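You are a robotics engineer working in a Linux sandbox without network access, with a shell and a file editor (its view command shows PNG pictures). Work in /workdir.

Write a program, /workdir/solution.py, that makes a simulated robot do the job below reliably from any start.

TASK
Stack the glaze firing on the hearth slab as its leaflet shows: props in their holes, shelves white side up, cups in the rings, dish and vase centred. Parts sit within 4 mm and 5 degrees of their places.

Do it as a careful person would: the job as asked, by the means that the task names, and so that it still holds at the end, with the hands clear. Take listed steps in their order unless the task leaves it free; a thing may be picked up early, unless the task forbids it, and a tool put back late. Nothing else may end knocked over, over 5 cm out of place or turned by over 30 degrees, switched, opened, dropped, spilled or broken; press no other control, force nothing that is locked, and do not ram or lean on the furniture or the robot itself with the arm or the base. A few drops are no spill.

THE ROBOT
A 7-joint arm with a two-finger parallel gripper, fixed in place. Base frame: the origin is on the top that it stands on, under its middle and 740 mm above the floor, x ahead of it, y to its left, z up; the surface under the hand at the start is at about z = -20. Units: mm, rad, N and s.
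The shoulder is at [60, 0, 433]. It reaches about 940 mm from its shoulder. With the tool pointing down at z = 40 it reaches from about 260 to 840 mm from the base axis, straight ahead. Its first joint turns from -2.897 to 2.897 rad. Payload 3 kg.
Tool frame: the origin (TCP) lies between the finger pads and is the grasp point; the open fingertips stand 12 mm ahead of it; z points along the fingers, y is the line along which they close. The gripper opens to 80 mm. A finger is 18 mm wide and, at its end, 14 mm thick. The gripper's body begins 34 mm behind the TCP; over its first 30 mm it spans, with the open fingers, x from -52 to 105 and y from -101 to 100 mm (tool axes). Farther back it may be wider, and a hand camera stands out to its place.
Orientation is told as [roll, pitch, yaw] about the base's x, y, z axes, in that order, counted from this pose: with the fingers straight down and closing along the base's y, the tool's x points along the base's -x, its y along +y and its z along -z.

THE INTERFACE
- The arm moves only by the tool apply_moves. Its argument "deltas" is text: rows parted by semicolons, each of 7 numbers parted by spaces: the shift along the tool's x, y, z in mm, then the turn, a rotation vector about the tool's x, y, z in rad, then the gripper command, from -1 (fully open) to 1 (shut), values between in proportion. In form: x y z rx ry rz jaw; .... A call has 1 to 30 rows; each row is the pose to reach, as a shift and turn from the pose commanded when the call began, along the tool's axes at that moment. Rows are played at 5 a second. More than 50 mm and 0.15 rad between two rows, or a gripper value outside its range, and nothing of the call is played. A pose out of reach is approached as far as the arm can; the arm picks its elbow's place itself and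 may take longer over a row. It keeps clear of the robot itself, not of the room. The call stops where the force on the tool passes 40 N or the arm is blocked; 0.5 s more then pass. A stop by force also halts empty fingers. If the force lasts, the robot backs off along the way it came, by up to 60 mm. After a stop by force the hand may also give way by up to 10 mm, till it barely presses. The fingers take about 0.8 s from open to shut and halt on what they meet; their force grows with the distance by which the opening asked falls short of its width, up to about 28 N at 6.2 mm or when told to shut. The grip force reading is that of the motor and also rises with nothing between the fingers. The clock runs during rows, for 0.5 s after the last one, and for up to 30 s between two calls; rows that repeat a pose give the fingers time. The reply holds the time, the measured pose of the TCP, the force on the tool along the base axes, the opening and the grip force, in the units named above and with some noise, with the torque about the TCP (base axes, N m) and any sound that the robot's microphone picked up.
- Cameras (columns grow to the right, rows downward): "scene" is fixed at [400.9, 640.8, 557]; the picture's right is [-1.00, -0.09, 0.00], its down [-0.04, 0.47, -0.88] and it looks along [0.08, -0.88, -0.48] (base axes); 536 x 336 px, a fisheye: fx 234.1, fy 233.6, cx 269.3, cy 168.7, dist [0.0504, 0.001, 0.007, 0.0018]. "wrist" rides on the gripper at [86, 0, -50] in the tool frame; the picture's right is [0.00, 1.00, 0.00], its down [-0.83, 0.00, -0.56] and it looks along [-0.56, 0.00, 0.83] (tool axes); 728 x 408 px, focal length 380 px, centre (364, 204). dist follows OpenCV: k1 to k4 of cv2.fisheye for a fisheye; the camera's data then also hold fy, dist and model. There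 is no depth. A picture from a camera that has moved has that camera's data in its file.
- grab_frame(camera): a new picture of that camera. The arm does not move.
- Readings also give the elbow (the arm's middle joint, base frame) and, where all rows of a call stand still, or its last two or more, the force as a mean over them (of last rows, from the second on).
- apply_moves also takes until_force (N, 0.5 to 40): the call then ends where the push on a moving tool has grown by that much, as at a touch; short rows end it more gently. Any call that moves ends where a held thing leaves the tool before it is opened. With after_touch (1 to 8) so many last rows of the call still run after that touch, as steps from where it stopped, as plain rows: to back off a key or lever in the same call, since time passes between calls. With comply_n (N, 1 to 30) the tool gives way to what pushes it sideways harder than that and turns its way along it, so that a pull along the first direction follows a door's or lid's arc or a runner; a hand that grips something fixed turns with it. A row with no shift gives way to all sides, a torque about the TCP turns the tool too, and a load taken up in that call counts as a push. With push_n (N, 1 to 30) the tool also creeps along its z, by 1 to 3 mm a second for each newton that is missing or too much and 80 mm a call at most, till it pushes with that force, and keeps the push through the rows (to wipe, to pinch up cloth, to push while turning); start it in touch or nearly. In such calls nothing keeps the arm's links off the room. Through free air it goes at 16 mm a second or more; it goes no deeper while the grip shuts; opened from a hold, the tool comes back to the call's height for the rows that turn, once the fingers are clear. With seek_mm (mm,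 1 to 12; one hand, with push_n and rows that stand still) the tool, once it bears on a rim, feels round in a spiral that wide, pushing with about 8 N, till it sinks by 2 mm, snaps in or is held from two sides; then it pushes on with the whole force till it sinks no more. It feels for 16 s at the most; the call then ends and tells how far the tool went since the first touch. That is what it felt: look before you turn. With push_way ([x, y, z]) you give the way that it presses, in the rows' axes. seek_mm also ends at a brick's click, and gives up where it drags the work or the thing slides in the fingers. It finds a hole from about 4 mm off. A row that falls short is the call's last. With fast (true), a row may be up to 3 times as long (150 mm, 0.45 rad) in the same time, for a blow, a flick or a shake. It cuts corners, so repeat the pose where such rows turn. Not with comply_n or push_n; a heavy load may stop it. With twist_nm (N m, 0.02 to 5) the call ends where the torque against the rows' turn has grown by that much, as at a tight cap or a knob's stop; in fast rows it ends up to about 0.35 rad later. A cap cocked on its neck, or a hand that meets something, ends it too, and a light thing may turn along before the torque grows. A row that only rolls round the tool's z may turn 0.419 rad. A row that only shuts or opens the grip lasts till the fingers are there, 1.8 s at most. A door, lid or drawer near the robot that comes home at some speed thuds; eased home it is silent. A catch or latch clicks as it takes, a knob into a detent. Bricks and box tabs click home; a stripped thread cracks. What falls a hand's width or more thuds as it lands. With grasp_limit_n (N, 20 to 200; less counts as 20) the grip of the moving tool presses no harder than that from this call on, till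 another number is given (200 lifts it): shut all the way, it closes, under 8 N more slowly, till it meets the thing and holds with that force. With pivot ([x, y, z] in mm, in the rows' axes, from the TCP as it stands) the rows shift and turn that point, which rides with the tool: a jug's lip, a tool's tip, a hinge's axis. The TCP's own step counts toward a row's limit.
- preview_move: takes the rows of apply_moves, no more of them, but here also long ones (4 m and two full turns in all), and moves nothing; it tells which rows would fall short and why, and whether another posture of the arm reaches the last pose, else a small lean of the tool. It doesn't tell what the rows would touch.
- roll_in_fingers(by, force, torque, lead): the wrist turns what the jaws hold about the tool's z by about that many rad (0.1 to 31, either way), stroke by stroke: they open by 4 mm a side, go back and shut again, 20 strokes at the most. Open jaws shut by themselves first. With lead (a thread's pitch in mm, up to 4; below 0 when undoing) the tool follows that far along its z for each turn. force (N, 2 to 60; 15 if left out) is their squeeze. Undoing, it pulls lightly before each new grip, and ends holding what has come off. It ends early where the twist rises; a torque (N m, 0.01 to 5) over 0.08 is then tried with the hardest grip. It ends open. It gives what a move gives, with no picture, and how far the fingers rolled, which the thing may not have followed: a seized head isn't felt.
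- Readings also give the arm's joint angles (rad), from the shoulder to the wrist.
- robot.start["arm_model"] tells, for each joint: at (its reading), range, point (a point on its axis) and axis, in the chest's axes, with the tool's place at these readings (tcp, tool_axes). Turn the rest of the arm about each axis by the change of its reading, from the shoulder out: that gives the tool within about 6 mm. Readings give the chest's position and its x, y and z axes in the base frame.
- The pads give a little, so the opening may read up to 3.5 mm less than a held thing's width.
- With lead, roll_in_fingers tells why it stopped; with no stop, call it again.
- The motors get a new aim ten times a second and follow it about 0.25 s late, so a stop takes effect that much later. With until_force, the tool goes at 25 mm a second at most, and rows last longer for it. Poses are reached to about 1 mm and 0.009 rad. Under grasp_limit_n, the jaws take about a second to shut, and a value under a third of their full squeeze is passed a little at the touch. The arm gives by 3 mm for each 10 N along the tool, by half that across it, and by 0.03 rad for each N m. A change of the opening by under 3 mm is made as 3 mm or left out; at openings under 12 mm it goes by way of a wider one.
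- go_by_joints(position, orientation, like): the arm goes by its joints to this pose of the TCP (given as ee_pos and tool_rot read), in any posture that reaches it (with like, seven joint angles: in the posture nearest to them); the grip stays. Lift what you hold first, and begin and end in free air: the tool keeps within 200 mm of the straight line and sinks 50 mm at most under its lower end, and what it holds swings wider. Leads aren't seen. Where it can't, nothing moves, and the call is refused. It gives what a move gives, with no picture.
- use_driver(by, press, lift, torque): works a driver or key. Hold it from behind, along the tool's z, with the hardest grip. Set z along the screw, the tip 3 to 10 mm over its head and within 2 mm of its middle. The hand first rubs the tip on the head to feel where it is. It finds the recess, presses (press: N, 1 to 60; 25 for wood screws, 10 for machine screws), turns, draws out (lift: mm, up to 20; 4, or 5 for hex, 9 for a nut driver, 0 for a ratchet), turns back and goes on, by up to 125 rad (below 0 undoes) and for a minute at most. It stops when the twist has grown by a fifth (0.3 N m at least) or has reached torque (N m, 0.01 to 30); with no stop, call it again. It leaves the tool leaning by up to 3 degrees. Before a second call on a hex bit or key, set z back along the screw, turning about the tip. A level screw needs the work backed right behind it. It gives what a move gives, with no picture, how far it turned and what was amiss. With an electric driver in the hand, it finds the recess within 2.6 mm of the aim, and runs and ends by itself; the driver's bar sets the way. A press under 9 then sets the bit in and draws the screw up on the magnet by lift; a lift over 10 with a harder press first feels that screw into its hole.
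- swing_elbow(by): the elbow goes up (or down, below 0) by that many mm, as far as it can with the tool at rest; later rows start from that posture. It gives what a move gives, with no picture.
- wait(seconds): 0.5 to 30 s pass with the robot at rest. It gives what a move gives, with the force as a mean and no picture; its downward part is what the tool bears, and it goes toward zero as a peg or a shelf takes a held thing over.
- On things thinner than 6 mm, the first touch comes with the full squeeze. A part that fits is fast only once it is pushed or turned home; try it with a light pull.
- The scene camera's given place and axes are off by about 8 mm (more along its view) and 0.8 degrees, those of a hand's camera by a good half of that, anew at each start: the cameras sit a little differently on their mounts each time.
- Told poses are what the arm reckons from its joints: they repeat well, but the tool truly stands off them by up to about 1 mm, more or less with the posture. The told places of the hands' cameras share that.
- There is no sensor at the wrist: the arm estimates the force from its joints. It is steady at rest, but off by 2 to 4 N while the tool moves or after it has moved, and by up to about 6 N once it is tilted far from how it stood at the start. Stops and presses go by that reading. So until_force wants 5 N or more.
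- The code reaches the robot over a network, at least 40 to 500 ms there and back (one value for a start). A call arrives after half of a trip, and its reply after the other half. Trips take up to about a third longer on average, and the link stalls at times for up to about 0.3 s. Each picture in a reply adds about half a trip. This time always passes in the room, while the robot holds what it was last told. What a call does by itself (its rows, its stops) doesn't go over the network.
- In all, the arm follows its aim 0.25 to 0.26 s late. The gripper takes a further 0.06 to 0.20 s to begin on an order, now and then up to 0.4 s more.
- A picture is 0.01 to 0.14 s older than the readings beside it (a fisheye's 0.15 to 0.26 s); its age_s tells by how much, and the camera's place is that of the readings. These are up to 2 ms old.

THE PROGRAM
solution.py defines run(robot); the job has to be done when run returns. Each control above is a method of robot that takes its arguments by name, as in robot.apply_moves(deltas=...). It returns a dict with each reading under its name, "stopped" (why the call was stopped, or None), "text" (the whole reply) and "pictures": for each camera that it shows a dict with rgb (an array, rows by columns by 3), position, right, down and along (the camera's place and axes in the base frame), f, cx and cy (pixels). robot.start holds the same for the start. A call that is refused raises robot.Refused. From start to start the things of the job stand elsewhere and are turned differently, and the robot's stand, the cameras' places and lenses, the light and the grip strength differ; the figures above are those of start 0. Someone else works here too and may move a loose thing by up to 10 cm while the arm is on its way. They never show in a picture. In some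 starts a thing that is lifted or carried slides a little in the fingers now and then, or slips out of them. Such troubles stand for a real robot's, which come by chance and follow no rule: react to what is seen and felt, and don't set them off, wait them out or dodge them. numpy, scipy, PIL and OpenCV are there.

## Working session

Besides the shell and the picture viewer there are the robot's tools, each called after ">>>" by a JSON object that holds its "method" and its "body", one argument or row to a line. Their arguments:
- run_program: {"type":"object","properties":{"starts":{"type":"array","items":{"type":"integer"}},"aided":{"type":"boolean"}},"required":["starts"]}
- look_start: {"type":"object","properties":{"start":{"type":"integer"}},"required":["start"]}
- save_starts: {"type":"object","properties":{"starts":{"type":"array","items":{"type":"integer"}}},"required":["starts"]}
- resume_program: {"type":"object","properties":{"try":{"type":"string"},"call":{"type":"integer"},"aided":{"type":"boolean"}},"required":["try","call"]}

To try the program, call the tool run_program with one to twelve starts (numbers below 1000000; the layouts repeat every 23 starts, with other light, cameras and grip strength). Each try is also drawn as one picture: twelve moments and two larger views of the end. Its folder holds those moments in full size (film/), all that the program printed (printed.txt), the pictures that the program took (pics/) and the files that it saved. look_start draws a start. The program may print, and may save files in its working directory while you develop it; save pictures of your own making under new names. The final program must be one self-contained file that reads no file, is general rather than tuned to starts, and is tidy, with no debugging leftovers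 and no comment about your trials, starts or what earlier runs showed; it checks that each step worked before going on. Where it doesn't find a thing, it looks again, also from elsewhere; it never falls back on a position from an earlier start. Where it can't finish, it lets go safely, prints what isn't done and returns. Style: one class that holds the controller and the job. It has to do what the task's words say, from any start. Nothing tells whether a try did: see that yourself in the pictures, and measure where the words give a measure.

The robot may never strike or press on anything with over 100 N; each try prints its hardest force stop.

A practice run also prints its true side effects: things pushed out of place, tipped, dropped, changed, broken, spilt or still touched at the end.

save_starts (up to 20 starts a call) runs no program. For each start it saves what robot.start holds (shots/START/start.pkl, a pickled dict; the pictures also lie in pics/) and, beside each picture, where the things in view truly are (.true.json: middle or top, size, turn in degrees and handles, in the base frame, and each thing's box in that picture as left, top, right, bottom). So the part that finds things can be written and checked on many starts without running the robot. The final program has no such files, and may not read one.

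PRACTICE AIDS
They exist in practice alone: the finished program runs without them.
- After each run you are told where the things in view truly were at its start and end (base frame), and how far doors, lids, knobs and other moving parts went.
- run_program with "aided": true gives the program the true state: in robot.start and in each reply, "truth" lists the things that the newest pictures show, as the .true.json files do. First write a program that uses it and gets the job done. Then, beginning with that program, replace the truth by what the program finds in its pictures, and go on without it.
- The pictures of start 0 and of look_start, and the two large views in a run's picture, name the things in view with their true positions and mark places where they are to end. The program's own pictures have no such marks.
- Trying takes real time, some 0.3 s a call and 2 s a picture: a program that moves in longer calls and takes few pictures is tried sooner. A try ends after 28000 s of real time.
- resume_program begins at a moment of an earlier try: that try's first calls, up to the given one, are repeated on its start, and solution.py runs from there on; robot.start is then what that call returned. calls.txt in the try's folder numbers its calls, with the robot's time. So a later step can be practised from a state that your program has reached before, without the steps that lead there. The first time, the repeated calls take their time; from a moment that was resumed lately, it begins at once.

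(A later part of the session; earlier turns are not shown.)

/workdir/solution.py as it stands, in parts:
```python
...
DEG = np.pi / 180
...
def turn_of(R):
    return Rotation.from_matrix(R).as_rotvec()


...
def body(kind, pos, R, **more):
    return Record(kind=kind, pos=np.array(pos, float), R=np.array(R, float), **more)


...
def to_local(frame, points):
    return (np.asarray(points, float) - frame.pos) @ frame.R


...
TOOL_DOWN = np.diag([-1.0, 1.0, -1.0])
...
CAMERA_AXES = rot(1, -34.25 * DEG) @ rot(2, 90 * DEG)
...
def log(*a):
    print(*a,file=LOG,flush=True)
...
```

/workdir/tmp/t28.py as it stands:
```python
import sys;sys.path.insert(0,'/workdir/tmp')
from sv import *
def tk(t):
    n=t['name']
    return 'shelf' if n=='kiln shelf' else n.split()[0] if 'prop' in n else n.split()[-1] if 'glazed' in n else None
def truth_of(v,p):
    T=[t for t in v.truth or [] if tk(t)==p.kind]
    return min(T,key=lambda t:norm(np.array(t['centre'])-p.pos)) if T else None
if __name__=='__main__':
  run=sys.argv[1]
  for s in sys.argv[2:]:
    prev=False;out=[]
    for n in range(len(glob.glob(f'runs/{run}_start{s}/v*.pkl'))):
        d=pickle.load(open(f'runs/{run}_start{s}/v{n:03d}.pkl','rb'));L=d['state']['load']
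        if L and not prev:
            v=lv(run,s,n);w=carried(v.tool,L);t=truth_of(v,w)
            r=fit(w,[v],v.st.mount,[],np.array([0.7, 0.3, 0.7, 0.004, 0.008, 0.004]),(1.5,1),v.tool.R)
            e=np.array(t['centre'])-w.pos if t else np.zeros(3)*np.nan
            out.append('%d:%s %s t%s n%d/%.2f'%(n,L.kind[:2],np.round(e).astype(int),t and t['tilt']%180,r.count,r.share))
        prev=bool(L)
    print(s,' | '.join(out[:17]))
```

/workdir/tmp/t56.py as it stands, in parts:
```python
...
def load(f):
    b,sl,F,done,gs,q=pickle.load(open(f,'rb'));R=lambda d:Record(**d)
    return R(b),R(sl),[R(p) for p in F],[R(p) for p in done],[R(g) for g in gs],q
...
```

```bash
cd /workdir; sed -n '402,546p' runs/023_start100/log.txt | cut -c1-170 | grep -v -E "wait|joints|pic v"; sed -n '863,941p' runs/023_start100/log.txt | cut -c1-170 | grep -v -E "wait|joints|pic v"
```

```text
    . choose_move move cup[645.7 163.8  12.5][0. 0. 1.] -> cup[477.2 352.   37.5][0. 0. 1.] cost 0.4 lean 0 1.9s
> take move cup[645.7 163.8  12.5][0. 0. 1.] -> cup[477.2 352.   37.5][0. 0. 1.] cost 0.4 lean 0
      #195 t373.6 moves1 [421.4 409.7 116.9] w57.6 F [ 0.7  2.  -0.5]   
 > sighted_shift cup[645.7 163.8  12.5][0. 0. 1.]
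    . match cup [ 0.3 -0.3  0. ] n111 s0.84 [-1.1  0.6  0.5]t0
 < sighted_shift [ 0.25 -0.27  0.01]
      #201 t384.6 moves13 [645.9 163.4  23.3] w57.6 F [ 0.9  1.8 -0.3]   
 > sighted_shift cup[645.7 163.8  12.5][0. 0. 1.]
    . match cup [ 0.2 -0.2  0. ] n86 s0.88 [-1.1  0.6  0.5]t0
 < sighted_shift [ 0.24 -0.2   0.01]
      #204 t388.2 moves1 [645.7 163.5  23.4] w42.4 F [ 0.8  1.8 -0.3]   
      #205 t389.6 moves3 [646.5 163.7  33.8] w42.4 F [ 0.   3.2 -1.2]   
      #206 t391.2 moves4 [645.4 163.8  77.6] w42.4 F [ 0.4  0.8 -1.1]   
> put move cup[645.7 163.8  12.5][0. 0. 1.] -> cup[477.2 352.   37.5][0. 0. 1.] cost 0.4 lean 0 True
 > lower stand tool[477.2 352.   48. ][ 0.  0. -1.] q[ 0.55  0.77  0.11  2.11 -0.29  0.28 -3.02] open55 True
    . fit_held cup[474.2 350.2  82.4][-0.01 -0.    1.  ] 0.2s
   load cup[ 0.3 -0.  10.9][-0. -0. -1.] change [0. 0.] err [-3.8 -1.8  0.4]t0
  > stack_shift v50 [477.21 351.96  37.5 ]
    . match tall [-0.9  0.2  0. ] n14 s1.00 [-1.8  0.3  0. ]t180
    . match tall [ 0.2 -0.2  0.1] n87 s1.00 [-1.7  0.7  0.1]t0
    . match tall [-0.1  0.1  0. ] n40 s1.00 [-1.4  1.3  0. ]t0
    . match slab [-0.3  0.2 -0. ] n43 s1.00 [ 1.9  4.6 12. ]t0
  < stack_shift [ 0.01 -0.02  0.  ]
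      #212 t401.1 moves7 [477.1 352.   57.9] w42.2 F [ 0.1  1.4 -1.1]   
    . fit_held cup[474.1 350.6  47.1][-0.  0.  1.] 0.2s
   load cup[ 0.3 -0.  10.9][-0. -0. -1.] change [0. 0.] err [-3.9 -2.4  0.1]t0
  > stack_shift v51 [477.21 351.96  37.5 ]
    . match tall [ 0.6 -0.2  0.3] n88 s0.99 [-1.3  0.7  0.3]t0
    . match tall [ 0.1  0.1 -0. ] n19 s1.00 [-1.2  1.3 -0. ]t0
    . match slab [-0.   0.1 -0. ] n30 s1.00 [ 2.3  4.5 12. ]t0
  < stack_shift [ 0.17 -0.05  0.  ]
  > touch_down tool[477.2 351.7  48.4][-0. -0. -1.] [0. 0. 1.]
      #215 t405.5 moves8 [477.3 351.6  48.3] w42.2 F [0.  1.7 2.1]   
  < touch_down -0.09431128349064011
 > release 54.71724110661911
      #216 t406.7 moves1 [477.2 351.5  46.9] w54.2 F [-0.1  2.3 -0.2]   
      #217 t408.1 moves3 [477.  351.8  66.9] w54.2 F [ 0.4  3.  -1.2]   
      #218 t409.5 moves3 [477.5 352.1 116.9] w54.2 F [ 0.3  2.2 -0.6]   
> confirm rec
    . match slab [-0.2  0.2 -0. ] n43 s1.00 [ 2.1  4.6 12. ]t0
    . match cup [-0.2  0.5  0. ] n95 s0.78 [-1.   0.4  0.5]t0
    . match tall [-0.6 -0.   0. ] n51 s1.00 [-1.6  0.   0. ]t180
    . match tall [ 0.5 -0.5  0. ] n83 s0.98 [-1.4  0.4  0. ]t0
    . match tall [ 0.3 -0.2  0. ] n63 s1.00 [-1.  1.  0.]t0
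    . match cup [-0.3  1.3  0. ] n115 s0.75 [-1.5  0.5  0.5]t0
< confirm True
STATE 220 cpu 295
    . choose_move move cup[774.6 172.4  12.5][0. 0. 1.] -> cup[497.8 428.9  37.5][0. 0. 1.] cost 0.9 lean 0 3.6s
> take move cup[774.6 172.4  12.5][0. 0. 1.] -> cup[497.8 428.9  37.5][0. 0. 1.] cost 0.9 lean 0
      #221 t416.6 moves1 [478.3 351.9 117.2] w57.3 F [ 0.2  2.3 -0.3]   
 > sighted_shift cup[774.6 172.4  12.5][0. 0. 1.]
    . match cup [-0.1 -0.   0. ] n109 s0.83 [-1.5  0.3  0.5]t0
 < sighted_shift [-0.11 -0.04  0.01]
      #227 t426.7 moves12 [774.  172.1  22.8] w57.3 F [-0.3  2.6  0.5]   
 > sighted_shift cup[774.6 172.4  12.5][0. 0. 1.]
    . match cup [ 0.1 -0.4  0. ] n83 s0.89 [-1.3  0.   0.5]t0
 < sighted_shift [ 0.1  -0.35  0.01]
      #230 t430.4 moves1 [774.1 172.1  22.7] w43.5 F [-0.1  2.6  0.6]   
      #231 t431.8 moves3 [774.2 172.2  34.9] w43.5 F [ 0.1  1.7 -0.4]   
      #232 t433.4 moves4 [774.2 172.   76.9] w43.5 F [-0.2  1.1 -1.1]   
> put move cup[774.6 172.4  12.5][0. 0. 1.] -> cup[497.8 428.9  37.5][0. 0. 1.] cost 0.9 lean 0 True
 > lower stand tool[497.8 428.9  48. ][ 0.  0. -1.] q[ 0.9   0.88 -0.12  1.85  0.22  0.42 -1.2 ] open55 True
    . fit_held cup[495.5 430.1  82.9][-0.    0.01  1.  ] 0.2s
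   load cup[ 0.5  0.  10.2][-0.01 -0.   -1.  ] change [0. 0.] err [-2.5  3.1 -0.1]t1
  > stack_shift v55 [497.77 428.94  37.5 ]
    . match tall [-0.8 -0.9 -0. ] n29 s1.00 [-1.8 -0.8 -0. ]t180
    . match tall [ 0.4 -1.5  0. ] n86 s1.00 [-1.5 -0.6  0. ]t0
    . match tall [-0.2 -0.5 -0. ] n14 s1.00 [-1.6  0.7 -0. ]t0
    . match slab [-0.2 -0.5  0. ] n20 s1.00 [ 2.1  3.9 12. ]t0
  < stack_shift [ 0.02 -0.56  0.  ]
      #238 t443.4 moves7 [497.3 428.2  57.9] w43.5 F [-0.2  3.   0. ]   
    . fit_held cup[495.  429.   47.8][-0. -0.  1.] 0.0s
   load cup[ 0.5  0.  10.2][-0.01 -0.   -1.  ] change [0. 0.] err [-3.   3.  -0.2]t0
  > stack_shift v56 [497.77 428.94  37.5 ]
    . match tall [ 0.4 -1.8  0.2] n89 s0.98 [-1.5 -0.9  0.2]t0
    . match slab [-0.1 -0.7 -0. ] n10 s1.00 [ 2.2  3.7 12. ]t0
  < stack_shift [ 0.2  -0.78  0.  ]
  > touch_down tool[497.9 428.5  47.7][-0.    0.01 -1.  ] [0. 0. 1.]
      #241 t447.8 moves9 [498.2 429.2  47.6] w43.5 F [0.1 2.8 2.8]   
  < touch_down -0.09129616447863498
 > release 54.71724110661911
      #242 t449.0 moves1 [498.  428.9  46. ] w54.6 F [0.1 2.5 0.1]   
      #243 t450.4 moves3 [498.1 429.1  66.8] w54.6 F [ 0.3  3.3 -0.6]   
      #244 t451.8 moves3 [497.8 427.8 115.4] w54.6 F [ 0.9  1.3 -0.9]   
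> inspect_stack
 > look_round [465.27 396.39  52.  ] 270
      #245 t453.2 moves1 [498.  427.6 115.2] w79.5 F [ 1.   1.4 -0.7]   
 < look_round [v57 v58 v59]
 > search [v57 v58 v59]
    . match slab [ 1.  -0.1  0.1] n148 s0.85 [ 3.3  4.3 12.1]t0
    . match slab [ 1.2 -0.1  0. ] n53 s1.00 [ 3.5  4.2 12. ]t0
    . match slab [0.9 0.1 0. ] n45 s1.00 [ 3.2  4.4 12. ]t0
    . match slab [-0.2  0.   0. ] n49 s1.00 [ 2.1  4.4 12. ]t0
    . match tall [-0.2 -0.3  0.1] n258 s0.96 [-1.2 -0.2  0.1]t180
    . match tall [ 0.5 -0.6  0.2] n256 s0.96 [-1.4  0.3  0.2]t0
    . match tall [ 0.4 -0.3  0.2] n258 s0.95 [-0.9  0.9  0.2]t0
    . match cup [0.2 1.3 0.2] n304 s0.90 [-1.   0.5  0.7]t0
    . match cup [0.  0.5 0.2] n304 s0.88 [-0.8  0.4  0.7]t0
    . match cup [ 0.  -1.3  0.2] n299 s0.86 [-1.2  0.7  0.7]t0
    . match shelf [-0.2  0.2  0.2] n37 s1.00 [-2.2  0.9  0.5]t80
    . match short [-0.7  1.2  0. ] n78 s0.95 [-2.6  2.  -0.5]t0
    . match short [-0.1  0.1  0.2] n228 s0.92 [-1.5  1.3 -0.3]t0
    . match dish [-0.1  0.1  0. ] n285 s0.94 [-1.2  1.1  0.8]t29
   stock slab slab[465.3 396.4  17. ][-0.  0.  1.] placed [('tall', '[-0.9  0.1  0. ]t180'), ('tall', '[-1.9  0.9  0. ]t0'), ('tall', '[-1.4  1.2  0. ]t0'), ('cup', '[-1.
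    . choose_move move dish[652.9 455.    2.7][0.34 0.34 0.87] -> dish[465.3 396.4 112. ][0. 0. 1.] cost 1.9 lean 30 1.8s
> take move dish[652.9 455.    2.7][0.34 0.34 0.87] -> dish[465.3 396.4 112. ][0. 0. 1.] cost 1.9 lean 30
      #388 t698.5 moves1 [530.6 370.5 301.3] w70.1 F [1.2 2.3 1.3]   
 > sighted_shift dish[652.9 455.    2.7][0.34 0.34 0.87]
    . match dish [-1. -1.  0.] n131 s0.92 [-2.1 -0.   0.8]t28
 < sighted_shift [-0.99 -1.    0.03]
      #392 t706.0 moves12 [654.8 457.1  10.3] w70.1 F [1.2 2.2 0.6]   
 > sighted_shift dish[652.9 455.    2.7][0.34 0.34 0.87]
    . match dish [-0.1 -0.4  0. ] n63 s0.68 [-1.3  0.6  0.8]t28
 < sighted_shift [-0.15 -0.36  0.01]
      #395 t709.7 moves1 [654.9 457.1  10.5] w56.2 F [1.2 2.1 0.9]   
      #396 t711.1 moves3 [654.9 457.1  22.2] w56.2 F [ 1.4  2.  -0.9]   
      #397 t712.7 moves4 [654.4 456.4  65. ] w56.2 F [ 0.9  2.4 -0.2]   
> put move dish[652.9 455.    2.7][0.34 0.34 0.87] -> dish[465.3 396.4 112. ][0. 0. 1.] cost 1.9 lean 30 True
 > lower stand tool[465.3 396.4 121. ][-0.48  0.13 -0.87] q[ 0.57  0.73  0.11  1.85  0.42  0.94 -2.53] open67 True
    . fit_held dish[460.5 396.8 157.9][0. 0. 1.] 0.2s
   load dish[4.5 0.  7.7][-0.5  -0.   -0.87] change [0. 0.] err [-2.5  0.8  0.9]t1
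  > stack_shift v90 [465.27 396.39 112.  ]
    . match shelf [-2.3 -1.1  0. ] n109 s0.91 [-2.1  0.3  0. ]t0
    . match short [-1.3  0.1  0.1] n42 s0.97 [-1.2  0.2 -0.4]t0
    . match short [-1.4 -1.7  0. ] n51 s0.95 [-2.3  0.2 -0.5]t0
    . match short [-1.2  0.   0.2] n43 s0.99 [-2.6  0.2 -0.3]t180
  < stack_shift [-0.84 -0.38  0.  ]
      #403 t723.2 moves7 [464.  395.7 130.7] w56.2 F [0.8 1.1 0.6]   
    . fit_held dish[459.4 396.  122.9][0. 0. 1.] 0.8s
   load dish[ 4.5 -0.   7.7][-0.5  -0.   -0.87] change [0. 0.] err [-2.6  1.   0.9]t1
  > stack_shift v91 [465.27 396.39 112.  ]
    . match shelf [-2.2 -1.   0.2] n85 s0.93 [-1.9  0.4  0.2]t0
    . match short [-0.1  0.5  0. ] n6 s1.00 [-0.   0.6 -0.5]t0
    . match short [-1.3 -1.6 -0. ] n26 s0.96 [-2.2  0.3 -0.5]t0
    . match short [-0.4 -0.5  0. ] n9 s1.00 [-1.8 -0.3 -0.5]t180
  < stack_shift [-0.89 -0.53  0.  ]
  > touch_down tool[464.3 395.9 120.9][-0.48  0.13 -0.87] [0. 0. 1.]
      #406 t728.4 moves8 [464.7 396.5 120.9] w56.2 F [0.  1.5 4.5]   
  < touch_down 0.03463954411904524
 > release 67.39521404342892
      #407 t729.6 moves1 [464.9 396.4 119.8] w67.0 F [1.  2.5 1. ]   
      #408 t731.0 moves3 [474.3 393.6 137. ] w67.0 F [ 1.1  2.4 -0.2]   
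      #409 t732.4 moves3 [498.7 387.5 180.6] w67.0 F [0.8 2.7 0.7]   
> inspect_stack
 > look_round [465.27 396.39 119.5 ] 270
      #410 t733.6 moves1 [498.5 387.5 180.6] w80.0 F [0.8 2.7 0.6]   
 < look_round [v92 v93 v94]
 > search [v92 v93 v94]
    . match slab [-0.1 -0.2 -0. ] n81 s0.89 [ 2.2  4.1 12. ]t0
    . match slab [ 0.1 -0.2 -0. ] n28 s1.00 [ 2.4  4.2 12. ]t0
    . match slab [-0.1 -0.2 -0. ] n23 s1.00 [ 2.2  4.2 12. ]t0
    . match slab [-1.2 -0.3 -0. ] n30 s1.00 [ 1.1  4.1 12. ]t0
    . match shelf [-1.2 -0.6 -0.1] n484 s0.98 [-0.9  0.8 -0.1]t0
    . match short [-1.3  0.2 -0.1] n175 s0.92 [-1.3  0.3 -0.6]t0
    . match short [-0.5 -1.  -0. ] n181 s0.94 [-1.4  0.9 -0.5]t0
    . match short [-0.4  0.9 -0. ] n182 s0.95 [-1.8  1.1 -0.5]t180
    . match dish [-0.2 -0.2 -0. ] n381 s0.43 [ 2.1  0.1 -0. ]t0
    . match shelf [-0.3  0.2 -0.9] n46 s1.00 [-1.3  0.8 -0.6]t80
   stock slab slab[465.3 396.4  17. ][-0.  0.  1.] placed [('tall', '[-0.9  1.1  0. ]t180'), ('tall', '[-0.9  0.9  0. ]t0'), ('tall', '[-1.4  1.2  0. ]t0'), ('cup', '[-1.
      shelf[229.  563.7  71.3][0.69 0.7  0.18] s0.86 True [-1.   0.7  0.3]t80
      vase[703.7 112.7  33. ][0. 0. 1.] s0.87 True [-1.3  0.7  0. ]t0
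      dish[461.1 396.8 112.1][0. 0. 1.] s0.80 True [-1.9  0.8  0.1]t0
```

```bash
cd /workdir; cat > tmp/t66.py <<'E'
import sys,glob,pickle,re;sys.path.insert(0,'/workdir')
exec(open('/workdir/solution.py').read())
np.set_printoptions(precision=2,suppress=True,linewidth=170)
d=sys.argv[1]
for f in sorted(glob.glob(d+'/v*.pkl'))[:60:3]:
    v=pickle.load(open(f,'rb'));st=v['state'];t=st['tool']
    raw=v['pos']+st['camera_drift']
    print(f[-8:],'view-tool',v['pos']-t.pos,'raw base',raw-t.pos,'raw tool',(raw-t.pos)@t.R,'dR',turn_of(t.R.T@v['R'])/DEG, 'yaw %.0f'%(np.arctan2(t.R[1,0],t.R[0,0])/DEG))
print(st['camera_drift'],st['mount'])
E
python3 tmp/t66.py runs/023_start100; python3 tmp/t66.py runs/023_start75 | tail -8
```

```text
v000.pkl view-tool [ 0. -0.  0.] raw base [ 0.66  1.65 -2.9 ] raw tool [-0.65  1.65  2.9 ] dR [-0.03  0.05 -0.08] yaw 180
v003.pkl view-tool [-0.26 -1.23 -0.08] raw base [ 0.4   0.43 -2.99] raw tool [-0.08  0.27  3.03] dR [-0.08  0.06 -0.16] yaw 138
v006.pkl view-tool [-2.89 -1.55 -0.36] raw base [-2.24  0.11 -3.26] raw tool [-1.82 -1.81  3.01] dR [-0.01  0.04 -0.14] yaw 45
v009.pkl view-tool [-2.7  -1.04 -0.45] raw base [-2.04  0.61 -3.35] raw tool [-1.65 -2.05  2.98] dR [-0.03  0.1  -0.17] yaw 47
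v012.pkl view-tool [-3.28  0.96 -0.14] raw base [-2.62  2.61 -3.05] raw tool [-3.42  0.03  3.36] dR [ 0.05  0.07 -0.16] yaw -46
v015.pkl view-tool [-1.96 -0.84 -0.75] raw base [-1.3   0.81 -3.65] raw tool [-1.77 -1.69  3.11] dR [ 0.05  0.05 -0.12] yaw 47
v018.pkl view-tool [-1.07  0.97 -0.07] raw base [-0.42  2.62 -2.97] raw tool [-2.25  2.13  2.51] dR [-0.   -0.07 -0.05] yaw -134
v021.pkl view-tool [-0.2   1.28  0.97] raw base [ 0.45  2.93 -1.93] raw tool [-1.59  1.71  2.66] dR [-0.   -0.04 -0.16] yaw -134
v024.pkl view-tool [ 0.33 -1.59  0.88] raw base [ 0.98  0.06 -2.03] raw tool [-0.07  0.56  2.18] dR [-0.11 -0.03 -0.06] yaw 150
v027.pkl view-tool [-2.    1.44 -0.31] raw base [-1.34  3.09 -3.21] raw tool [-2.88  1.45  3.36] dR [ 0.09 -0.04 -0.12] yaw -114
v030.pkl view-tool [0.58 0.59 2.19] raw base [ 1.24  2.24 -0.72] raw tool [-0.58  1.84  1.82] dR [-0.04 -0.02 -0.06] yaw -165
v033.pkl view-tool [-3.7  -0.64 -0.26] raw base [-3.04  1.02 -3.17] raw tool [-3.05 -1.03  3.16] dR [-0.01  0.06 -0.09] yaw 0
v036.pkl view-tool [-3.85  0.21 -0.22] raw base [-3.19  1.86 -3.12] raw tool [-3.55 -0.98  3.14] dR [ 0.03  0.1  -0.1 ] yaw -15
v039.pkl view-tool [-3.77 -0.66 -0.38] raw base [-3.11  0.99 -3.28] raw tool [-2.9  -1.52  3.28] dR [-0.01  0.08 -0.06] yaw 10
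v042.pkl view-tool [-3.89 -0.14 -0.01] raw base [-3.23  1.51 -2.92] raw tool [-3.35 -1.23  2.91] dR [-0.04  0.08 -0.08] yaw -5
v045.pkl view-tool [-3.25 -1.56  0.08] raw base [-2.6   0.09 -2.82] raw tool [-1.76 -1.9   2.83] dR [-0.    0.13 -0.09] yaw 45
v048.pkl view-tool [-3.49 -0.19 -0.16] raw base [-2.83  1.46 -3.06] raw tool [-2.83 -1.47  3.05] dR [-0.01  0.14 -0.08] yaw 0
v051.pkl view-tool [-3.1  -1.59  0.01] raw base [-2.44  0.07 -2.89] raw tool [-1.67 -1.77  2.9 ] dR [-0.02  0.08 -0.11] yaw 45
v054.pkl view-tool [-3.35 -0.86 -0.05] raw base [-2.69  0.79 -2.95] raw tool [-2.52 -1.25  2.95] dR [ 0.    0.13 -0.03] yaw 10
v057.pkl view-tool [-1.07 -1.03 -0.32] raw base [-0.41  0.62 -3.23] raw tool [-2.53 -1.48  1.54] dR [ 0.06  0.11 -0.01] yaw 16
[ 0.66  1.65 -2.9 ] [  8.71   0.16 -10.26   0.    -0.01   0.     0.96]
v039.pkl view-tool [ 0.43 -0.04 -0.27] raw base [ 0.73 -0.88 -0.18] raw tool [0.4  0.3  1.04] dR [ 0.13 -0.02 -0.02] yaw -34
v042.pkl view-tool [ 0.25 -0.49 -0.01] raw base [ 0.54 -1.33  0.08] raw tool [ 1.06 -0.96 -0.08] dR [-0.01  0.03 -0.03] yaw -110
v045.pkl view-tool [ 0.67 -0.59  0.  ] raw base [ 0.97 -1.43  0.09] raw tool [ 1.63 -0.57 -0.08] dR [-0.01  0.02 -0.02] yaw -75
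v048.pkl view-tool [ 0.39 -0.6   0.12] raw base [ 0.68 -1.43  0.22] raw tool [ 1.43 -0.68 -0.22] dR [ 0.07  0.04 -0.11] yaw -90
v051.pkl view-tool [ 0.18 -0.08  0.05] raw base [ 0.47 -0.92  0.14] raw tool [-0.7  -0.76 -0.14] dR [ 0.01 -0.03 -0.01] yaw 165
v054.pkl view-tool [0.52 0.12 0.09] raw base [ 0.81 -0.72  0.18] raw tool [-0.97 -0.48 -0.18] dR [-0.03  0.01 -0.  ] yaw 165
v057.pkl view-tool [ 0.05 -0.49  0.22] raw base [ 0.35 -1.33  0.31] raw tool [ 0.46 -1.28 -0.39] dR [-0.03  0.02 -0.  ] yaw -147
[ 0.3  -0.84  0.09] [-0.88  2.51 -5.96 -0.    0.    0.    0.58]
```

```bash
cd /workdir; cat > tmp/t66.py <<'E'
import sys,glob,pickle,re;sys.path.insert(0,'/workdir')
exec(open('/workdir/solution.py').read())
np.set_printoptions(precision=2,suppress=True,linewidth=190)
for d in sorted(sum((glob.glob(f'/workdir/runs/{r}_start*') for r in sys.argv[1:]),[])):
    A=[];y=[];r=[];E=[]
    for f in sorted(glob.glob(d+'/v*.pkl')):
        v=pickle.load(open(f,'rb'));st=v['state'];t=st['tool']
        y.append(v['pos']+st['camera_drift']-t.pos);A.append(np.hstack([np.eye(3),t.R]));r.append(turn_of(v['R']@t.R.T)/DEG)
    A=np.vstack(A);y=np.concatenate(y);r=np.concatenate(r)
    x=np.linalg.lstsq(A,y,rcond=None)[0];z=np.linalg.lstsq(A,r,rcond=None)[0]
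    L=open(d+'/log.txt').read()
    e=np.array([list(map(float,m.split())) for m in re.findall(r'True \[([^\]]*)\]t',L)])
    print(d[-12:],'b',x[:3],'m',x[3:],'res %.2f'%np.std(y-A@x),'| rb',z[:3],'rm',z[3:],'res %.3f'%np.std(r-A@z),'| vis',np.median(e,0),'-R0m',-TOOL_DOWN@x[3:])
E
python3 tmp/t66.py 020 023
```

```text
/020_start48 b [ 0.33 -1.17 -0.34] m [ 0.23 -0.01 -0.38] res 0.16 | rb [ 0.05  0.04 -0.02] rm [ 0.    0.04 -0.01] res 0.035 | vis [ 0.3 -0.5  0. ] -R0m [ 0.23  0.01 -0.38]
/020_start61 b [-0.4   1.38 -0.39] m [ 0.23 -0.01 -0.48] res 0.15 | rb [ 0.   -0.08  0.02] rm [-0.    0.04  0.01] res 0.035 | vis [ 0.2 -0.4  0. ] -R0m [ 0.23  0.01 -0.48]
/020_start62 b [-1.32  0.96 -0.46] m [ 0.23 -0.09 -0.45] res 0.17 | rb [-0.02 -0.04 -0.1 ] rm [ 0.01  0.04 -0.01] res 0.038 | vis [0.1 0.1 0. ] -R0m [ 0.23  0.09 -0.45]
/020_start63 b [ 0.62  1.37 -0.41] m [ 0.24  0.02 -0.41] res 0.15 | rb [-0.05 -0.    0.02] rm [-0.    0.04 -0.01] res 0.034 | vis [ 0.2 -0.6  0. ] -R0m [ 0.24 -0.02 -0.41]
/020_start64 b [-0.04 -1.31 -0.31] m [ 0.23 -0.12 -0.37] res 0.17 | rb [-0.06 -0.07 -0.09] rm [0.   0.04 0.01] res 0.035 | vis [-0.1 -0.4  0. ] -R0m [ 0.23  0.12 -0.37]
/020_start65 b [ 0.92 -0.8  -0.3 ] m [ 0.21 -0.01 -0.44] res 0.16 | rb [ 0.04 -0.02 -0.01] rm [0.   0.04 0.01] res 0.034 | vis [ 0.8 -0.4  0. ] -R0m [ 0.21  0.01 -0.44]
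/020_start66 b [-1.52 -0.13 -0.3 ] m [ 0.21  0.03 -0.32] res 0.16 | rb [-0.02 -0.02  0.04] rm [0.01 0.03 0.01] res 0.036 | vis [-0.2 -0.1  0. ] -R0m [ 0.21 -0.03 -0.32]
/020_start67 b [-1.04  1.67 -0.49] m [ 0.21 -0.1  -0.42] res 0.16 | rb [ 0.04 -0.02 -0.08] rm [ 0.    0.04 -0.01] res 0.034 | vis [0.1 0.5 0.4] -R0m [ 0.21  0.1  -0.42]
/020_start68 b [ 0.41 -1.52 -0.38] m [ 0.21  0.02 -0.41] res 0.16 | rb [ 0.06 -0.02  0.03] rm [ 0.    0.03 -0.  ] res 0.037 | vis [-0.7  0.6  0.3] -R0m [ 0.21 -0.02 -0.41]
/020_start70 b [ 0.39 -1.82 -0.43] m [ 0.2   0.02 -0.38] res 0.15 | rb [-0.06 -0.08  0.03] rm [-0.01  0.03  0.01] res 0.034 | vis [ 0.4 -0.1  0. ] -R0m [ 0.2  -0.02 -0.38]
/020_start76 b [ 0.02 -2.   -0.44] m [ 0.24  0.1  -0.32] res 0.16 | rb [-0.07 -0.03  0.07] rm [0.   0.03 0.  ] res 0.037 | vis [1.1 0.3 0. ] -R0m [ 0.24 -0.1  -0.32]
/020_start79 b [-0.8  -0.9  -0.25] m [ 0.21 -0.04 -0.38] res 0.16 | rb [ 0.01 -0.02 -0.01] rm [ 0.    0.03 -0.  ] res 0.036 | vis [0.8 0.4 0.4] -R0m [ 0.21  0.04 -0.38]
023_start100 b [-1.25  1.37 -0.45] m [-1.77  0.09  2.51] res 0.16 | rb [ 0.02 -0.05  0.1 ] rm [0.   0.03 0.  ] res 0.035 | vis [-1.3  0.7  0.3] -R0m [-1.77 -0.09  2.51]
023_start104 b [ 0.39 -1.43 -0.38] m [ 0.24  0.07 -0.41] res 0.15 | rb [ 0.01 -0.04  0.07] rm [ 0.01  0.03 -0.  ] res 0.037 | vis [ 0.3 -1.   0. ] -R0m [ 0.24 -0.07 -0.41]
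023_start105 b [-0.19  1.9  -0.56] m [ 0.23  0.03 -0.45] res 0.15 | rb [-0.03  0.    0.01] rm [ 0.    0.03 -0.  ] res 0.037 | vis [ 1.  -0.3  0.1] -R0m [ 0.23 -0.03 -0.45]
023_start106 b [-1.55  0.19 -0.38] m [ 0.24  0.03 -0.39] res 0.16 | rb [-0.    0.07  0.03] rm [ 0.01  0.03 -0.01] res 0.033 | vis [-0.2  1.6  0. ] -R0m [ 0.24 -0.03 -0.39]
/023_start72 b [ 0.09  1.42 -0.29] m [ 0.23 -0.09 -0.35] res 0.16 | rb [ 0.02 -0.02 -0.06] rm [0.   0.03 0.  ] res 0.036 | vis [0.2 0.1 0. ] -R0m [ 0.23  0.09 -0.35]
/023_start73 b [-1.39  1.39 -0.6 ] m [ 0.24 -0.1  -0.53] res 0.16 | rb [-0.06  0.   -0.08] rm [-0.01  0.03 -0.01] res 0.034 | vis [ 0.55 -0.2   0.  ] -R0m [ 0.24  0.1  -0.53]
/023_start75 b [ 0.86 -1.06 -0.39] m [ 0.24  0.04 -0.43] res 0.16 | rb [-0.01 -0.02  0.03] rm [ 0.    0.03 -0.  ] res 0.035 | vis [0.7 0.1 0. ] -R0m [ 0.24 -0.04 -0.43]
/023_start78 b [ 0.34  1.25 -0.28] m [ 0.22  0.06 -0.38] res 0.16 | rb [ 0.06 -0.01  0.06] rm [0.   0.03 0.01] res 0.037 | vis [0.  0.5 0. ] -R0m [ 0.22 -0.06 -0.38]
/023_start80 b [-1.13  0.59 -0.37] m [ 0.25  0.01 -0.46] res 0.15 | rb [-0.   -0.01  0.01] rm [ 0.    0.03 -0.  ] res 0.036 | vis [ 0.  -0.3  0. ] -R0m [ 0.25 -0.01 -0.46]
/023_start92 b [-1.42  0.05 -0.39] m [ 0.25 -0.02 -0.47] res 0.16 | rb [0.12 0.01 0.01] rm [-0.01  0.04 -0.  ] res 0.034 | vis [0.2 0.2 0. ] -R0m [ 0.25  0.02 -0.47]
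/023_start96 b [-1.46 -0.25 -0.44] m [ 0.23  0.08 -0.46] res 0.16 | rb [0.   0.01 0.07] rm [ 0.    0.04 -0.02] res 0.035 | vis [0.3 0.  0. ] -R0m [ 0.23 -0.08 -0.46]
/023_start97 b [ 0.94  0.89 -0.26] m [ 0.24 -0.07 -0.38] res 0.17 | rb [-0.03 -0.11 -0.07] rm [-0.    0.03  0.  ] res 0.033 | vis [0.5 0.  0. ] -R0m [ 0.24  0.07 -0.38]
```

```bash
cd /workdir; cat tmp/sv.py; cat tmp/t53.py; sed -n 1,30p runs/023_start100/log.txt | cut -c1-150; python3 - <<'E'
import pickle
for s in (0,5):
    st=pickle.load(open(f'/workdir/shots/{s}/start.pkl','rb'));print({k:v for k,v in st.items() if k in('ee_pos','tool_rot')});print({k:v for k,v in st['pictures']['wrist'].items() if k!='rgb'})
import sys;sys.path.insert(0,'/workdir')
v=pickle.load(open('/workdir/runs/023_start100/v005.pkl','rb'));print(v['f'],v['state']['tool'])
E
```

```text
"""sv.py run start cols scale n n n... : montage of saved views with the known state drawn"""
import sys;sys.path.insert(0,'/workdir/tmp')
from world import *
def lv(run,s,n):
    d=pickle.load(open(f'/workdir/runs/{run}_start{s}/v{n:03d}.pkl','rb'))
    v=develop(Record(rgb=d['rgb'],tool=body('tool',d['pos'],d['R']),width=d['width'],f=d['f'],centre=np.array([363.5,203.5]),truth=d['truth'],n=n,st=Record(**d['state'])))
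    return v
def known(v):
    T=[s.part for s in v.st.steps if s.part]+list(v.st.parts)
    if v.st.load:T.append(carried(v.tool,v.st.load))
    return T
if __name__=='__main__':
    run,s,cols,sc=sys.argv[1],sys.argv[2],int(sys.argv[3]),float(sys.argv[4]);I=[]
    for a in sys.argv[5:]:
        v=lv(run,s,int(a.rstrip('r')));im=draw(v,v.st.mount,[] if a.endswith('r') else known(v),sc=1)
        cv2.putText(im,a,(5,20),0,.7,(0,255,255),2);I.append(im)
    sheet(I,cols,sc=sc)
# the first stock-taking on recorded surveys, with changed exposure
import sys;sys.path.insert(0,'/workdir/tmp')
from t32 import *
import glob,os
from t28 import tk
def kw(n):
    return n
seen=[];gains=[float(g) for g in sys.argv[2].split(',')]
for r in sorted(glob.glob('runs/01[6789]_start*'))[::-1]:
    run,s=r[5:8],r.split('start')[1]
    if s in seen: continue
    seen.append(s)
    if len(seen)%2!=int(sys.argv[1]) or len(sys.argv)>3 and s not in sys.argv[3:]: continue
    f=sorted(glob.glob(r+'/state*.pkl'),key=lambda f:int(f.split('state')[1][:-4]))[0]
    V0=[lv(run,s,n) for n in range(1,24) if os.path.exists(f'{r}/v{n:03d}.pkl')];V0=[v for v in V0 if v.st.board is not None and v.st.reference is None]
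    T={}
    for v in V0:
        for t in v.truth:
            if tk(t): T[tuple(np.round(np.array(t['centre'])/4))]=t
    o=[]
    for g in gains:
        V=[develop(Record(**{**vars(v),'rgb':np.clip(v.rgb*g,0,255).astype(np.uint8)})) for v in V0]
        k=mk(Record(**pickle.load(open(f,'rb'))));old=k.reference;k.parts=[];t=time.time()
        k.reference=slab_shade(V,k.mount,k.fixed());k.take_stock(V[4:])
        E=[min([norm(p.pos-x['centre']) for x in T.values() if tk(x)==p.kind]+[99]) for p in k.parts]
        o.append('g%.2f d%s miss%s unsure%d err%.1f'%(g,k.reference-old-[0,0,np.log(g)],k.missing() or '',sum(not p.sure for p in k.parts),max(E)))
    print(s,' | '.join(o),flush=True)
> find_slab
      pic v0
      #1 t2.0 moves2 [484.7   0.9 350.5] w80.0 F [-0.5  1.9 -1.4]   
      #2 t3.2 moves2 [400.3   0.2 349.3] w80.0 F [1.6 1.4 0.5]   
      #3 t4.5 wait [400.6   0.3 349.4] w80.0 F [1.6 1.2 0.7]   
      pic v1
      #5 t8.6 moves9 [326.9 229.8 349.9] w80.0 F [ 1.4  0.7 -0.1]   
      #6 t9.8 wait [326.7 229.5 350. ] w80.0 F [1.1 1.1 0. ]   
      pic v2
> calibrate
      #8 t14.4 joints [413.2 413.6 186.3] w80.0 F [0.2 1.7 0.9]  dq0.01 
      #9 t15.7 wait [413.2 413.4 186.4] w80.0 F [0.3 1.7 1. ]   
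      pic v3
      #11 t19.4 joints [450.6 382.5 157.1] w80.0 F [-0.7  0.7 -0.3]  dq0.03 
      #12 t20.7 wait [450.5 382.7 157.3] w80.0 F [-0.6  0.7 -0.3]   
      pic v4
      #14 t24.5 joints [501.5 377.3 174.6] w80.0 F [ 0.6  1.2 -0.2]  dq0.02 
      #15 t25.8 wait [501.4 377.3 174.5] w80.0 F [ 0.6  1.3 -0.1]   
      pic v5
      #17 t29.2 joints [474.4 415.1 138.7] w80.0 F [-0.2  0.9  0.8]  dq0.05 
      #18 t30.5 wait [474.5 414.9 138.6] w80.0 F [-0.3  0.7  0.7]   
      pic v6
      #20 t35.1 joints [699.5 151.6 278.7] w80.0 F [ 0.1  1.4 -0.5]  dq0.01 
      #21 t36.4 wait [699.5 151.7 278.4] w80.0 F [ 0.4  1.3 -0.4]   
      pic v7
      #23 t39.4 joints [543.6 306.2 278.5] w80.0 F [ 1.   0.7 -0.9]  dq0.03 
      #24 t40.7 wait [543.3 306.6 278.1] w80.0 F [ 0.8  0.8 -1. ]   
      pic v8
      #26 t43.3 joints [386.8 461.5 278.3] w80.0 F [ 0.6  0.7 -1.3]  dq0.05 
      #27 t44.6 wait [387.1 461.3 278.1] w80.0 F [ 0.6  0.7 -1.3]   
{'ee_pos': [192.0, 519.3, 294.6], 'tool_rot': [0.0, 0.0, 0.0]}
{'position': array([106.1, 520.6, 344.6]), 'right': array([-2.e-04,  1.e+00,  5.e-04]), 'down': array([ 8.265e-01, -1.000e-04,  5.628e-01]), 'along': array([ 5.628e-01,  5.000e-04, -8.265e-01]), 'f': 380.4, 'cx': 364.0, 'cy': 204.0, 'age_s': 0.039}
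{'ee_pos': [369.9, 281.6, 298.6], 'tool_rot': [0.0, 0.0, 0.0]}
{'position': array([282.8, 280.3, 348.6]), 'right': array([ 0.0011,  1.    , -0.0012]), 'down': array([ 8.268e-01, -3.000e-04,  5.624e-01]), 'along': array([ 0.5624, -0.0016, -0.8268]), 'f': 380.4, 'cx': 364.0, 'cy': 204.0, 'age_s': 0.045}
380.4 namespace(kind='tool', pos=array([501.4, 377.3, 174.5]), R=array([[ 6.95513247e-01, -7.18329516e-01, -1.62490080e-02],
       [-7.18413064e-01, -6.95616078e-01,  9.69806720e-04],
       [-1.19997120e-02,  1.09989862e-02, -9.99867506e-01]]))
```

```bash
cd /workdir; cat > tmp/t67.py <<'E'
import sys,glob,pickle,re,os;sys.path.insert(0,'/workdir')
exec(open('/workdir/solution.py').read())
np.set_printoptions(precision=1,suppress=True,linewidth=190)
for s in sys.argv[1:] or sorted(os.listdir('shots'),key=int):
    st=pickle.load(open(f'shots/{s}/start.pkl','rb'));w=st['pictures']['wrist']
    t=body('tool',st['ee_pos'],Rotation.from_euler("xyz", st["tool_rot"]).as_matrix() @ TOOL_DOWN)
    A=np.column_stack([w['right'],w['down'],w['along']])
    print(s,to_local(t,w['position']),turn_of((t.R@CAMERA_AXES).T@A)/DEG,w['f'],w['cx'],w['cy'],w['rgb'].shape,np.array(st['tool_rot']),np.array(st['chest position']),np.array(st['ee_pos']))
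E
python3 tmp/t67.py | cut -c1-150
```

```text
0 [ 85.9   1.3 -50. ] [-0.  0.  0.] 380.4 364.0 204.0 (408, 728, 3) [0. 0. 0.] [  0.1   0.1 433.1] [192.  519.3 294.6]
1 [ 87.7  -0.6 -50.2] [-0.1 -0.  -0. ] 380.4 364.0 204.0 (408, 728, 3) [0. 0. 0.] [  0.1  -0.  433. ] [ 473.5 -104.2  285.2]
2 [ 85.3  -1.5 -49.9] [ 0.1 -0.  -0.1] 380.4 364.0 204.0 (408, 728, 3) [0. 0. 0.] [ -0.    0.  432.9] [490.6 269.9 317.7]
3 [ 85.    0.4 -50.3] [ 0.1 -0.   0. ] 380.4 364.0 204.0 (408, 728, 3) [ 0. -0.  0.] [  0.2   0.  433. ] [488.  275.4 256.3]
4 [ 87.2  -1.2 -50.1] [-0.  0.  0.] 380.4 364.0 204.0 (408, 728, 3) [0. 0. 0.] [  0.  -0. 433.] [287.3 391.2 306.6]
5 [ 87.1  -1.3 -50. ] [ 0.  -0.1  0. ] 380.4 364.0 204.0 (408, 728, 3) [0. 0. 0.] [ -0.   -0.2 433.1] [369.9 281.6 298.6]
6 [ 84.8  -1.2 -49.8] [-0.   0.1  0. ] 380.4 364.0 204.0 (408, 728, 3) [0. 0. 0.] [ -0.   -0.  433.1] [208.9 503.7 288.2]
7 [ 87.6   0.5 -50. ] [ 0.  -0.1 -0. ] 380.4 364.0 204.0 (408, 728, 3) [0. 0. 0.] [  0.1   0.1 433. ] [331.5 354.  246.9]
8 [ 87.1  -1.3 -50.2] [ 0.  -0.   0.1] 380.4 364.0 204.0 (408, 728, 3) [0. 0. 0.] [  0.1   0.1 433. ] [434.7 353.2 334.1]
9 [ 85.2   1.6 -50.5] [0.1 0.  0. ] 380.4 364.0 204.0 (408, 728, 3) [0. 0. 0.] [  0.1  -0.1 433. ] [514.8 218.7 319.1]
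10 [ 87.5   0.5 -49.9] [ 0. -0.  0.] 380.4 364.0 204.0 (408, 728, 3) [0. 0. 0.] [  0.1  -0.1 433.1] [335.4 389.3 325.5]
11 [ 87.    0.8 -50.3] [ 0. -0. -0.] 380.4 364.0 204.0 (408, 728, 3) [0. 0. 0.] [ -0.1   0.2 432.9] [332.8 305.2 256.3]
12 [ 86.1   1.7 -50.2] [ 0.  -0.   0.1] 380.4 364.0 204.0 (408, 728, 3) [0. 0. 0.] [ -0.  -0. 433.] [461.  -55.2 308.4]
13 [ 84.9  -1.3 -49.8] [ 0.   0.  -0.1] 380.4 364.0 204.0 (408, 728, 3) [ 0.  0. -0.] [  0.1  -0.  433. ] [247.3 395.  296.1]
14 [ 84.6  -0.9 -49.8] [ 0. -0. -0.] 380.4 364.0 204.0 (408, 728, 3) [0. 0. 0.] [  0.1  -0.1 433. ] [259.9 492.3 277.6]
15 [ 86.7   1.5 -50.1] [-0. -0.  0.] 380.4 364.0 204.0 (408, 728, 3) [0. 0. 0.] [  0.1   0.1 433. ] [377.6 368.  344.4]
16 [ 85.5  -1.6 -50.5] [ 0.2  0.  -0.1] 380.4 364.0 204.0 (408, 728, 3) [ 0. -0. -0.] [  0.1  -0.  433. ] [515.5 219.2 282.4]
17 [ 85.6   1.2 -50. ] [-0.1  0.   0.1] 380.4 364.0 204.0 (408, 728, 3) [0. 0. 0.] [ -0.1  -0.2 433.2] [375.3 242.8 239. ]
18 [ 84.7   1.  -49.9] [ 0.1  0.1 -0. ] 380.4 364.0 204.0 (408, 728, 3) [-0.  0. -0.] [  0.2  -0.  433. ] [195.2 388.5 279.8]
19 [ 87.4   0.  -50.3] [ 0.1 -0.1 -0. ] 380.4 364.0 204.0 (408, 728, 3) [0. 0. 0.] [  0.1  -0.1 433.1] [351.3 266.8 290.6]
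20 [ 86.3  -1.6 -49.8] [ 0. -0.  0.] 380.4 364.0 204.0 (408, 728, 3) [0. 0. 0.] [  0.   -0.1 432.8] [398.  303.6 301.9]
21 [ 87.6   1.3 -49.9] [ 0.2 -0.  -0.1] 380.4 364.0 204.0 (408, 728, 3) [ 0.  0. -0.] [  0.    0.1 433. ] [482.   55.2 336.4]
22 [ 86.8  -1.4 -50. ] [-0.  -0.   0.1] 380.4 364.0 204.0 (408, 728, 3) [0. 0. 0.] [  0.    0.  432.9] [516.3 216.  313.7]
23 [ 84.5   0.1 -49.9] [ 0.1 -0.  -0. ] 380.4 364.0 204.0 (408, 728, 3) [0. 0. 0.] [ -0.1  -0.  433.1] [238.4 503.3 269.9]
24 [ 86.5  -1.4 -50. ] [ 0.1 -0.  -0. ] 380.4 364.0 204.0 (408, 728, 3) [0. 0. 0.] [ -0.2   0.1 433.1] [423.  237.2 247.9]
46 [ 87.9  -0.3 -50.2] [ 0.1 -0.1 -0. ] 380.4 364.0 204.0 (408, 728, 3) [0. 0. 0.] [  0.1  -0.2 432.9] [263.7 317.1 291.4]
```

>>> {"method": "save_starts", "body": {
  "starts": [100,101,102,103,110,150,1000,1001,5000,12345,50000,77777,100000,250001,500002,654321,800003,900004,987654,999999]
}}

```text
shots/100: start.pkl, pics/000_scene.true.json, pics/000_wrist.true.json
shots/101: start.pkl, pics/000_scene.true.json, pics/000_wrist.true.json
shots/102: start.pkl, pics/000_scene.true.json, pics/000_wrist.true.json
shots/103: start.pkl, pics/000_scene.true.json, pics/000_wrist.true.json
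shots/110: start.pkl, pics/000_scene.true.json, pics/000_wrist.true.json
shots/150: start.pkl, pics/000_scene.true.json, pics/000_wrist.true.json
shots/1000: start.pkl, pics/000_scene.true.json, pics/000_wrist.true.json
shots/1001: start.pkl, pics/000_scene.true.json, pics/000_wrist.true.json
shots/5000: start.pkl, pics/000_scene.true.json, pics/000_wrist.true.json
shots/12345: start.pkl, pics/000_scene.true.json, pics/000_wrist.true.json
shots/50000: start.pkl, pics/000_scene.true.json, pics/000_wrist.true.json
shots/77777: start.pkl, pics/000_scene.true.json, pics/000_wrist.true.json
shots/100000: start.pkl, pics/000_scene.true.json, pics/000_wrist.true.json
shots/250001: start.pkl, pics/000_scene.true.json, pics/000_wrist.true.json
shots/500002: start.pkl, pics/000_scene.true.json, pics/000_wrist.true.json
shots/654321: start.pkl, pics/000_scene.true.json, pics/000_wrist.true.json
shots/800003: start.pkl, pics/000_scene.true.json, pics/000_wrist.true.json
shots/900004: start.pkl, pics/000_scene.true.json, pics/000_wrist.true.json
shots/987654: start.pkl, pics/000_scene.true.json, pics/000_wrist.true.json
shots/999999: start.pkl, pics/000_scene.true.json, pics/000_wrist.true.json
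```

```bash
cd /workdir; python3 tmp/t67.py 100 101 102 103 110 150 1000 1001 5000 12345 50000 77777 100000 250001 500002 654321 800003 900004 987654 999999 | cut -c1-150; cat shots/100/pics/000_wrist.json; echo; cat shots/101/pics/000_wrist.json
```

```text
100 [ 85.3   1.5 -47.2] [ 0.   0.1 -0. ] 380.4 364.0 204.0 (408, 728, 3) [ 0. -0.  0.] [ -0.1  -0.1 432.9] [485.2   0.2 276.8]
101 [ 84.4   0.3 -49.8] [ 0.1 -0.1 -0.1] 380.4 364.0 204.0 (408, 728, 3) [0. 0. 0.] [  0.1  -0.  433. ] [ 40.6 533.7 339.4]
102 [ 87.   -1.2 -50. ] [-0. -0.  0.] 380.4 364.0 204.0 (408, 728, 3) [ 0.  0. -0.] [ -0.2  -0.  432.8] [485.8   6.5 295.5]
103 [ 86.3  -1.6 -49.8] [-0. -0. -0.] 380.4 364.0 204.0 (408, 728, 3) [ 0.  0. -0.] [  0.1  -0.1 433. ] [493.3 -50.8 285.3]
110 [ 85.9   1.8 -50.2] [ 0.  -0.1 -0. ] 380.4 364.0 204.0 (408, 728, 3) [0. 0. 0.] [  0.1   0.1 433.1] [420.2 -70.3 336.5]
150 [ 85.6   1.3 -50.2] [0.  0.1 0. ] 380.4 364.0 204.0 (408, 728, 3) [ 0.  0. -0.] [  0.   0. 433.] [388.  386.  254.1]
1000 [ 87.    1.9 -49.9] [0.1 0.1 0.1] 380.4 364.0 204.0 (408, 728, 3) [-0.  0.  0.] [  0.1  -0.  433.1] [ 61.4 394.5 330.9]
1001 [ 85.1  -1.3 -50.2] [-0.1  0.  -0. ] 380.4 364.0 204.0 (408, 728, 3) [ 0. -0.  0.] [  0.2   0.1 432.8] [529.2  32.6 271.6]
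5000 [ 85.6  -2.  -50. ] [ 0.1 -0.  -0. ] 380.4 364.0 204.0 (408, 728, 3) [0. 0. 0.] [  0.1  -0.  433.1] [559.6   0.3 242.5]
12345 [ 87.   -1.8 -49.9] [0. 0. 0.] 380.4 364.0 204.0 (408, 728, 3) [0. 0. 0.] [  0.    0.1 432.9] [542.6 134.  248. ]
50000 [ 85.3  -0.9 -49.6] [-0.  -0.1  0. ] 380.4 364.0 204.0 (408, 728, 3) [0. 0. 0.] [ -0.1  -0.1 433.1] [476.   94.9 291.6]
77777 [ 84.1  -0.7 -49.9] [0.1 0.1 0.1] 380.4 364.0 204.0 (408, 728, 3) [-0.  0.  0.] [  0.2   0.3 433. ] [224.  429.9 259. ]
100000 [ 85.5   1.6 -49.8] [-0.   0.1 -0. ] 380.4 364.0 204.0 (408, 728, 3) [0. 0. 0.] [  0.2   0.1 433. ] [196.4 427.  289. ]
250001 [ 88.    0.9 -50.1] [ 0.1  0.  -0.1] 380.4 364.0 204.0 (408, 728, 3) [0. 0. 0.] [ -0.2  -0.  432.9] [327.9 357.7 326.7]
500002 [ 84.9  -0.9 -50. ] [0.  0.1 0. ] 380.4 364.0 204.0 (408, 728, 3) [0. 0. 0.] [  0.1   0.  432.9] [252.4 383.9 311.2]
654321 [ 85.2   0.  -50. ] [0.  0.1 0. ] 380.4 364.0 204.0 (408, 728, 3) [0. 0. 0.] [  0.2   0.1 433. ] [171.  378.1 262.7]
800003 [ 86.4   1.3 -49.8] [ 0.  -0.1  0. ] 380.4 364.0 204.0 (408, 728, 3) [-0.  0.  0.] [  0.1  -0.1 433.1] [479.5  70.8 293.8]
900004 [ 85.6  -1.5 -50.2] [ 0.1  0.  -0. ] 380.4 364.0 204.0 (408, 728, 3) [0. 0. 0.] [ -0.1  -0.  432.9] [517.7 211.  326.6]
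987654 [ 86.1  -0.5 -49.5] [ 0.1 -0.  -0.1] 380.4 364.0 204.0 (408, 728, 3) [0. 0. 0.] [  0.   -0.1 432.8] [362.5 300.1 246.8]
999999 [ 85.4  -1.6 -49.8] [ 0.  -0.1  0.1] 380.4 364.0 204.0 (408, 728, 3) [0. 0. 0.] [ -0.1   0.1 432.8] [406.8 145.9 323.9]
{"position": [399.8, 1.7, 323.8], "right": [-0.0014, 1.0, 0.0006], "down": [0.8259, 0.0009, 0.5637], "along": [0.5637, 0.0013, -0.8259], "f": 380.4, "cx": 364.0, "cy": 204.0, "age_s": 0.042}
{"position": [-43.8, 533.8, 389.2], "right": [-0.0024, 1.0, -0.0023], "down": [0.8277, 0.0032, 0.5611], "along": [0.5611, -0.0004, -0.8277], "f": 380.4, "cx": 364.0, "cy": 204.0, "age_s": 0.026}
```

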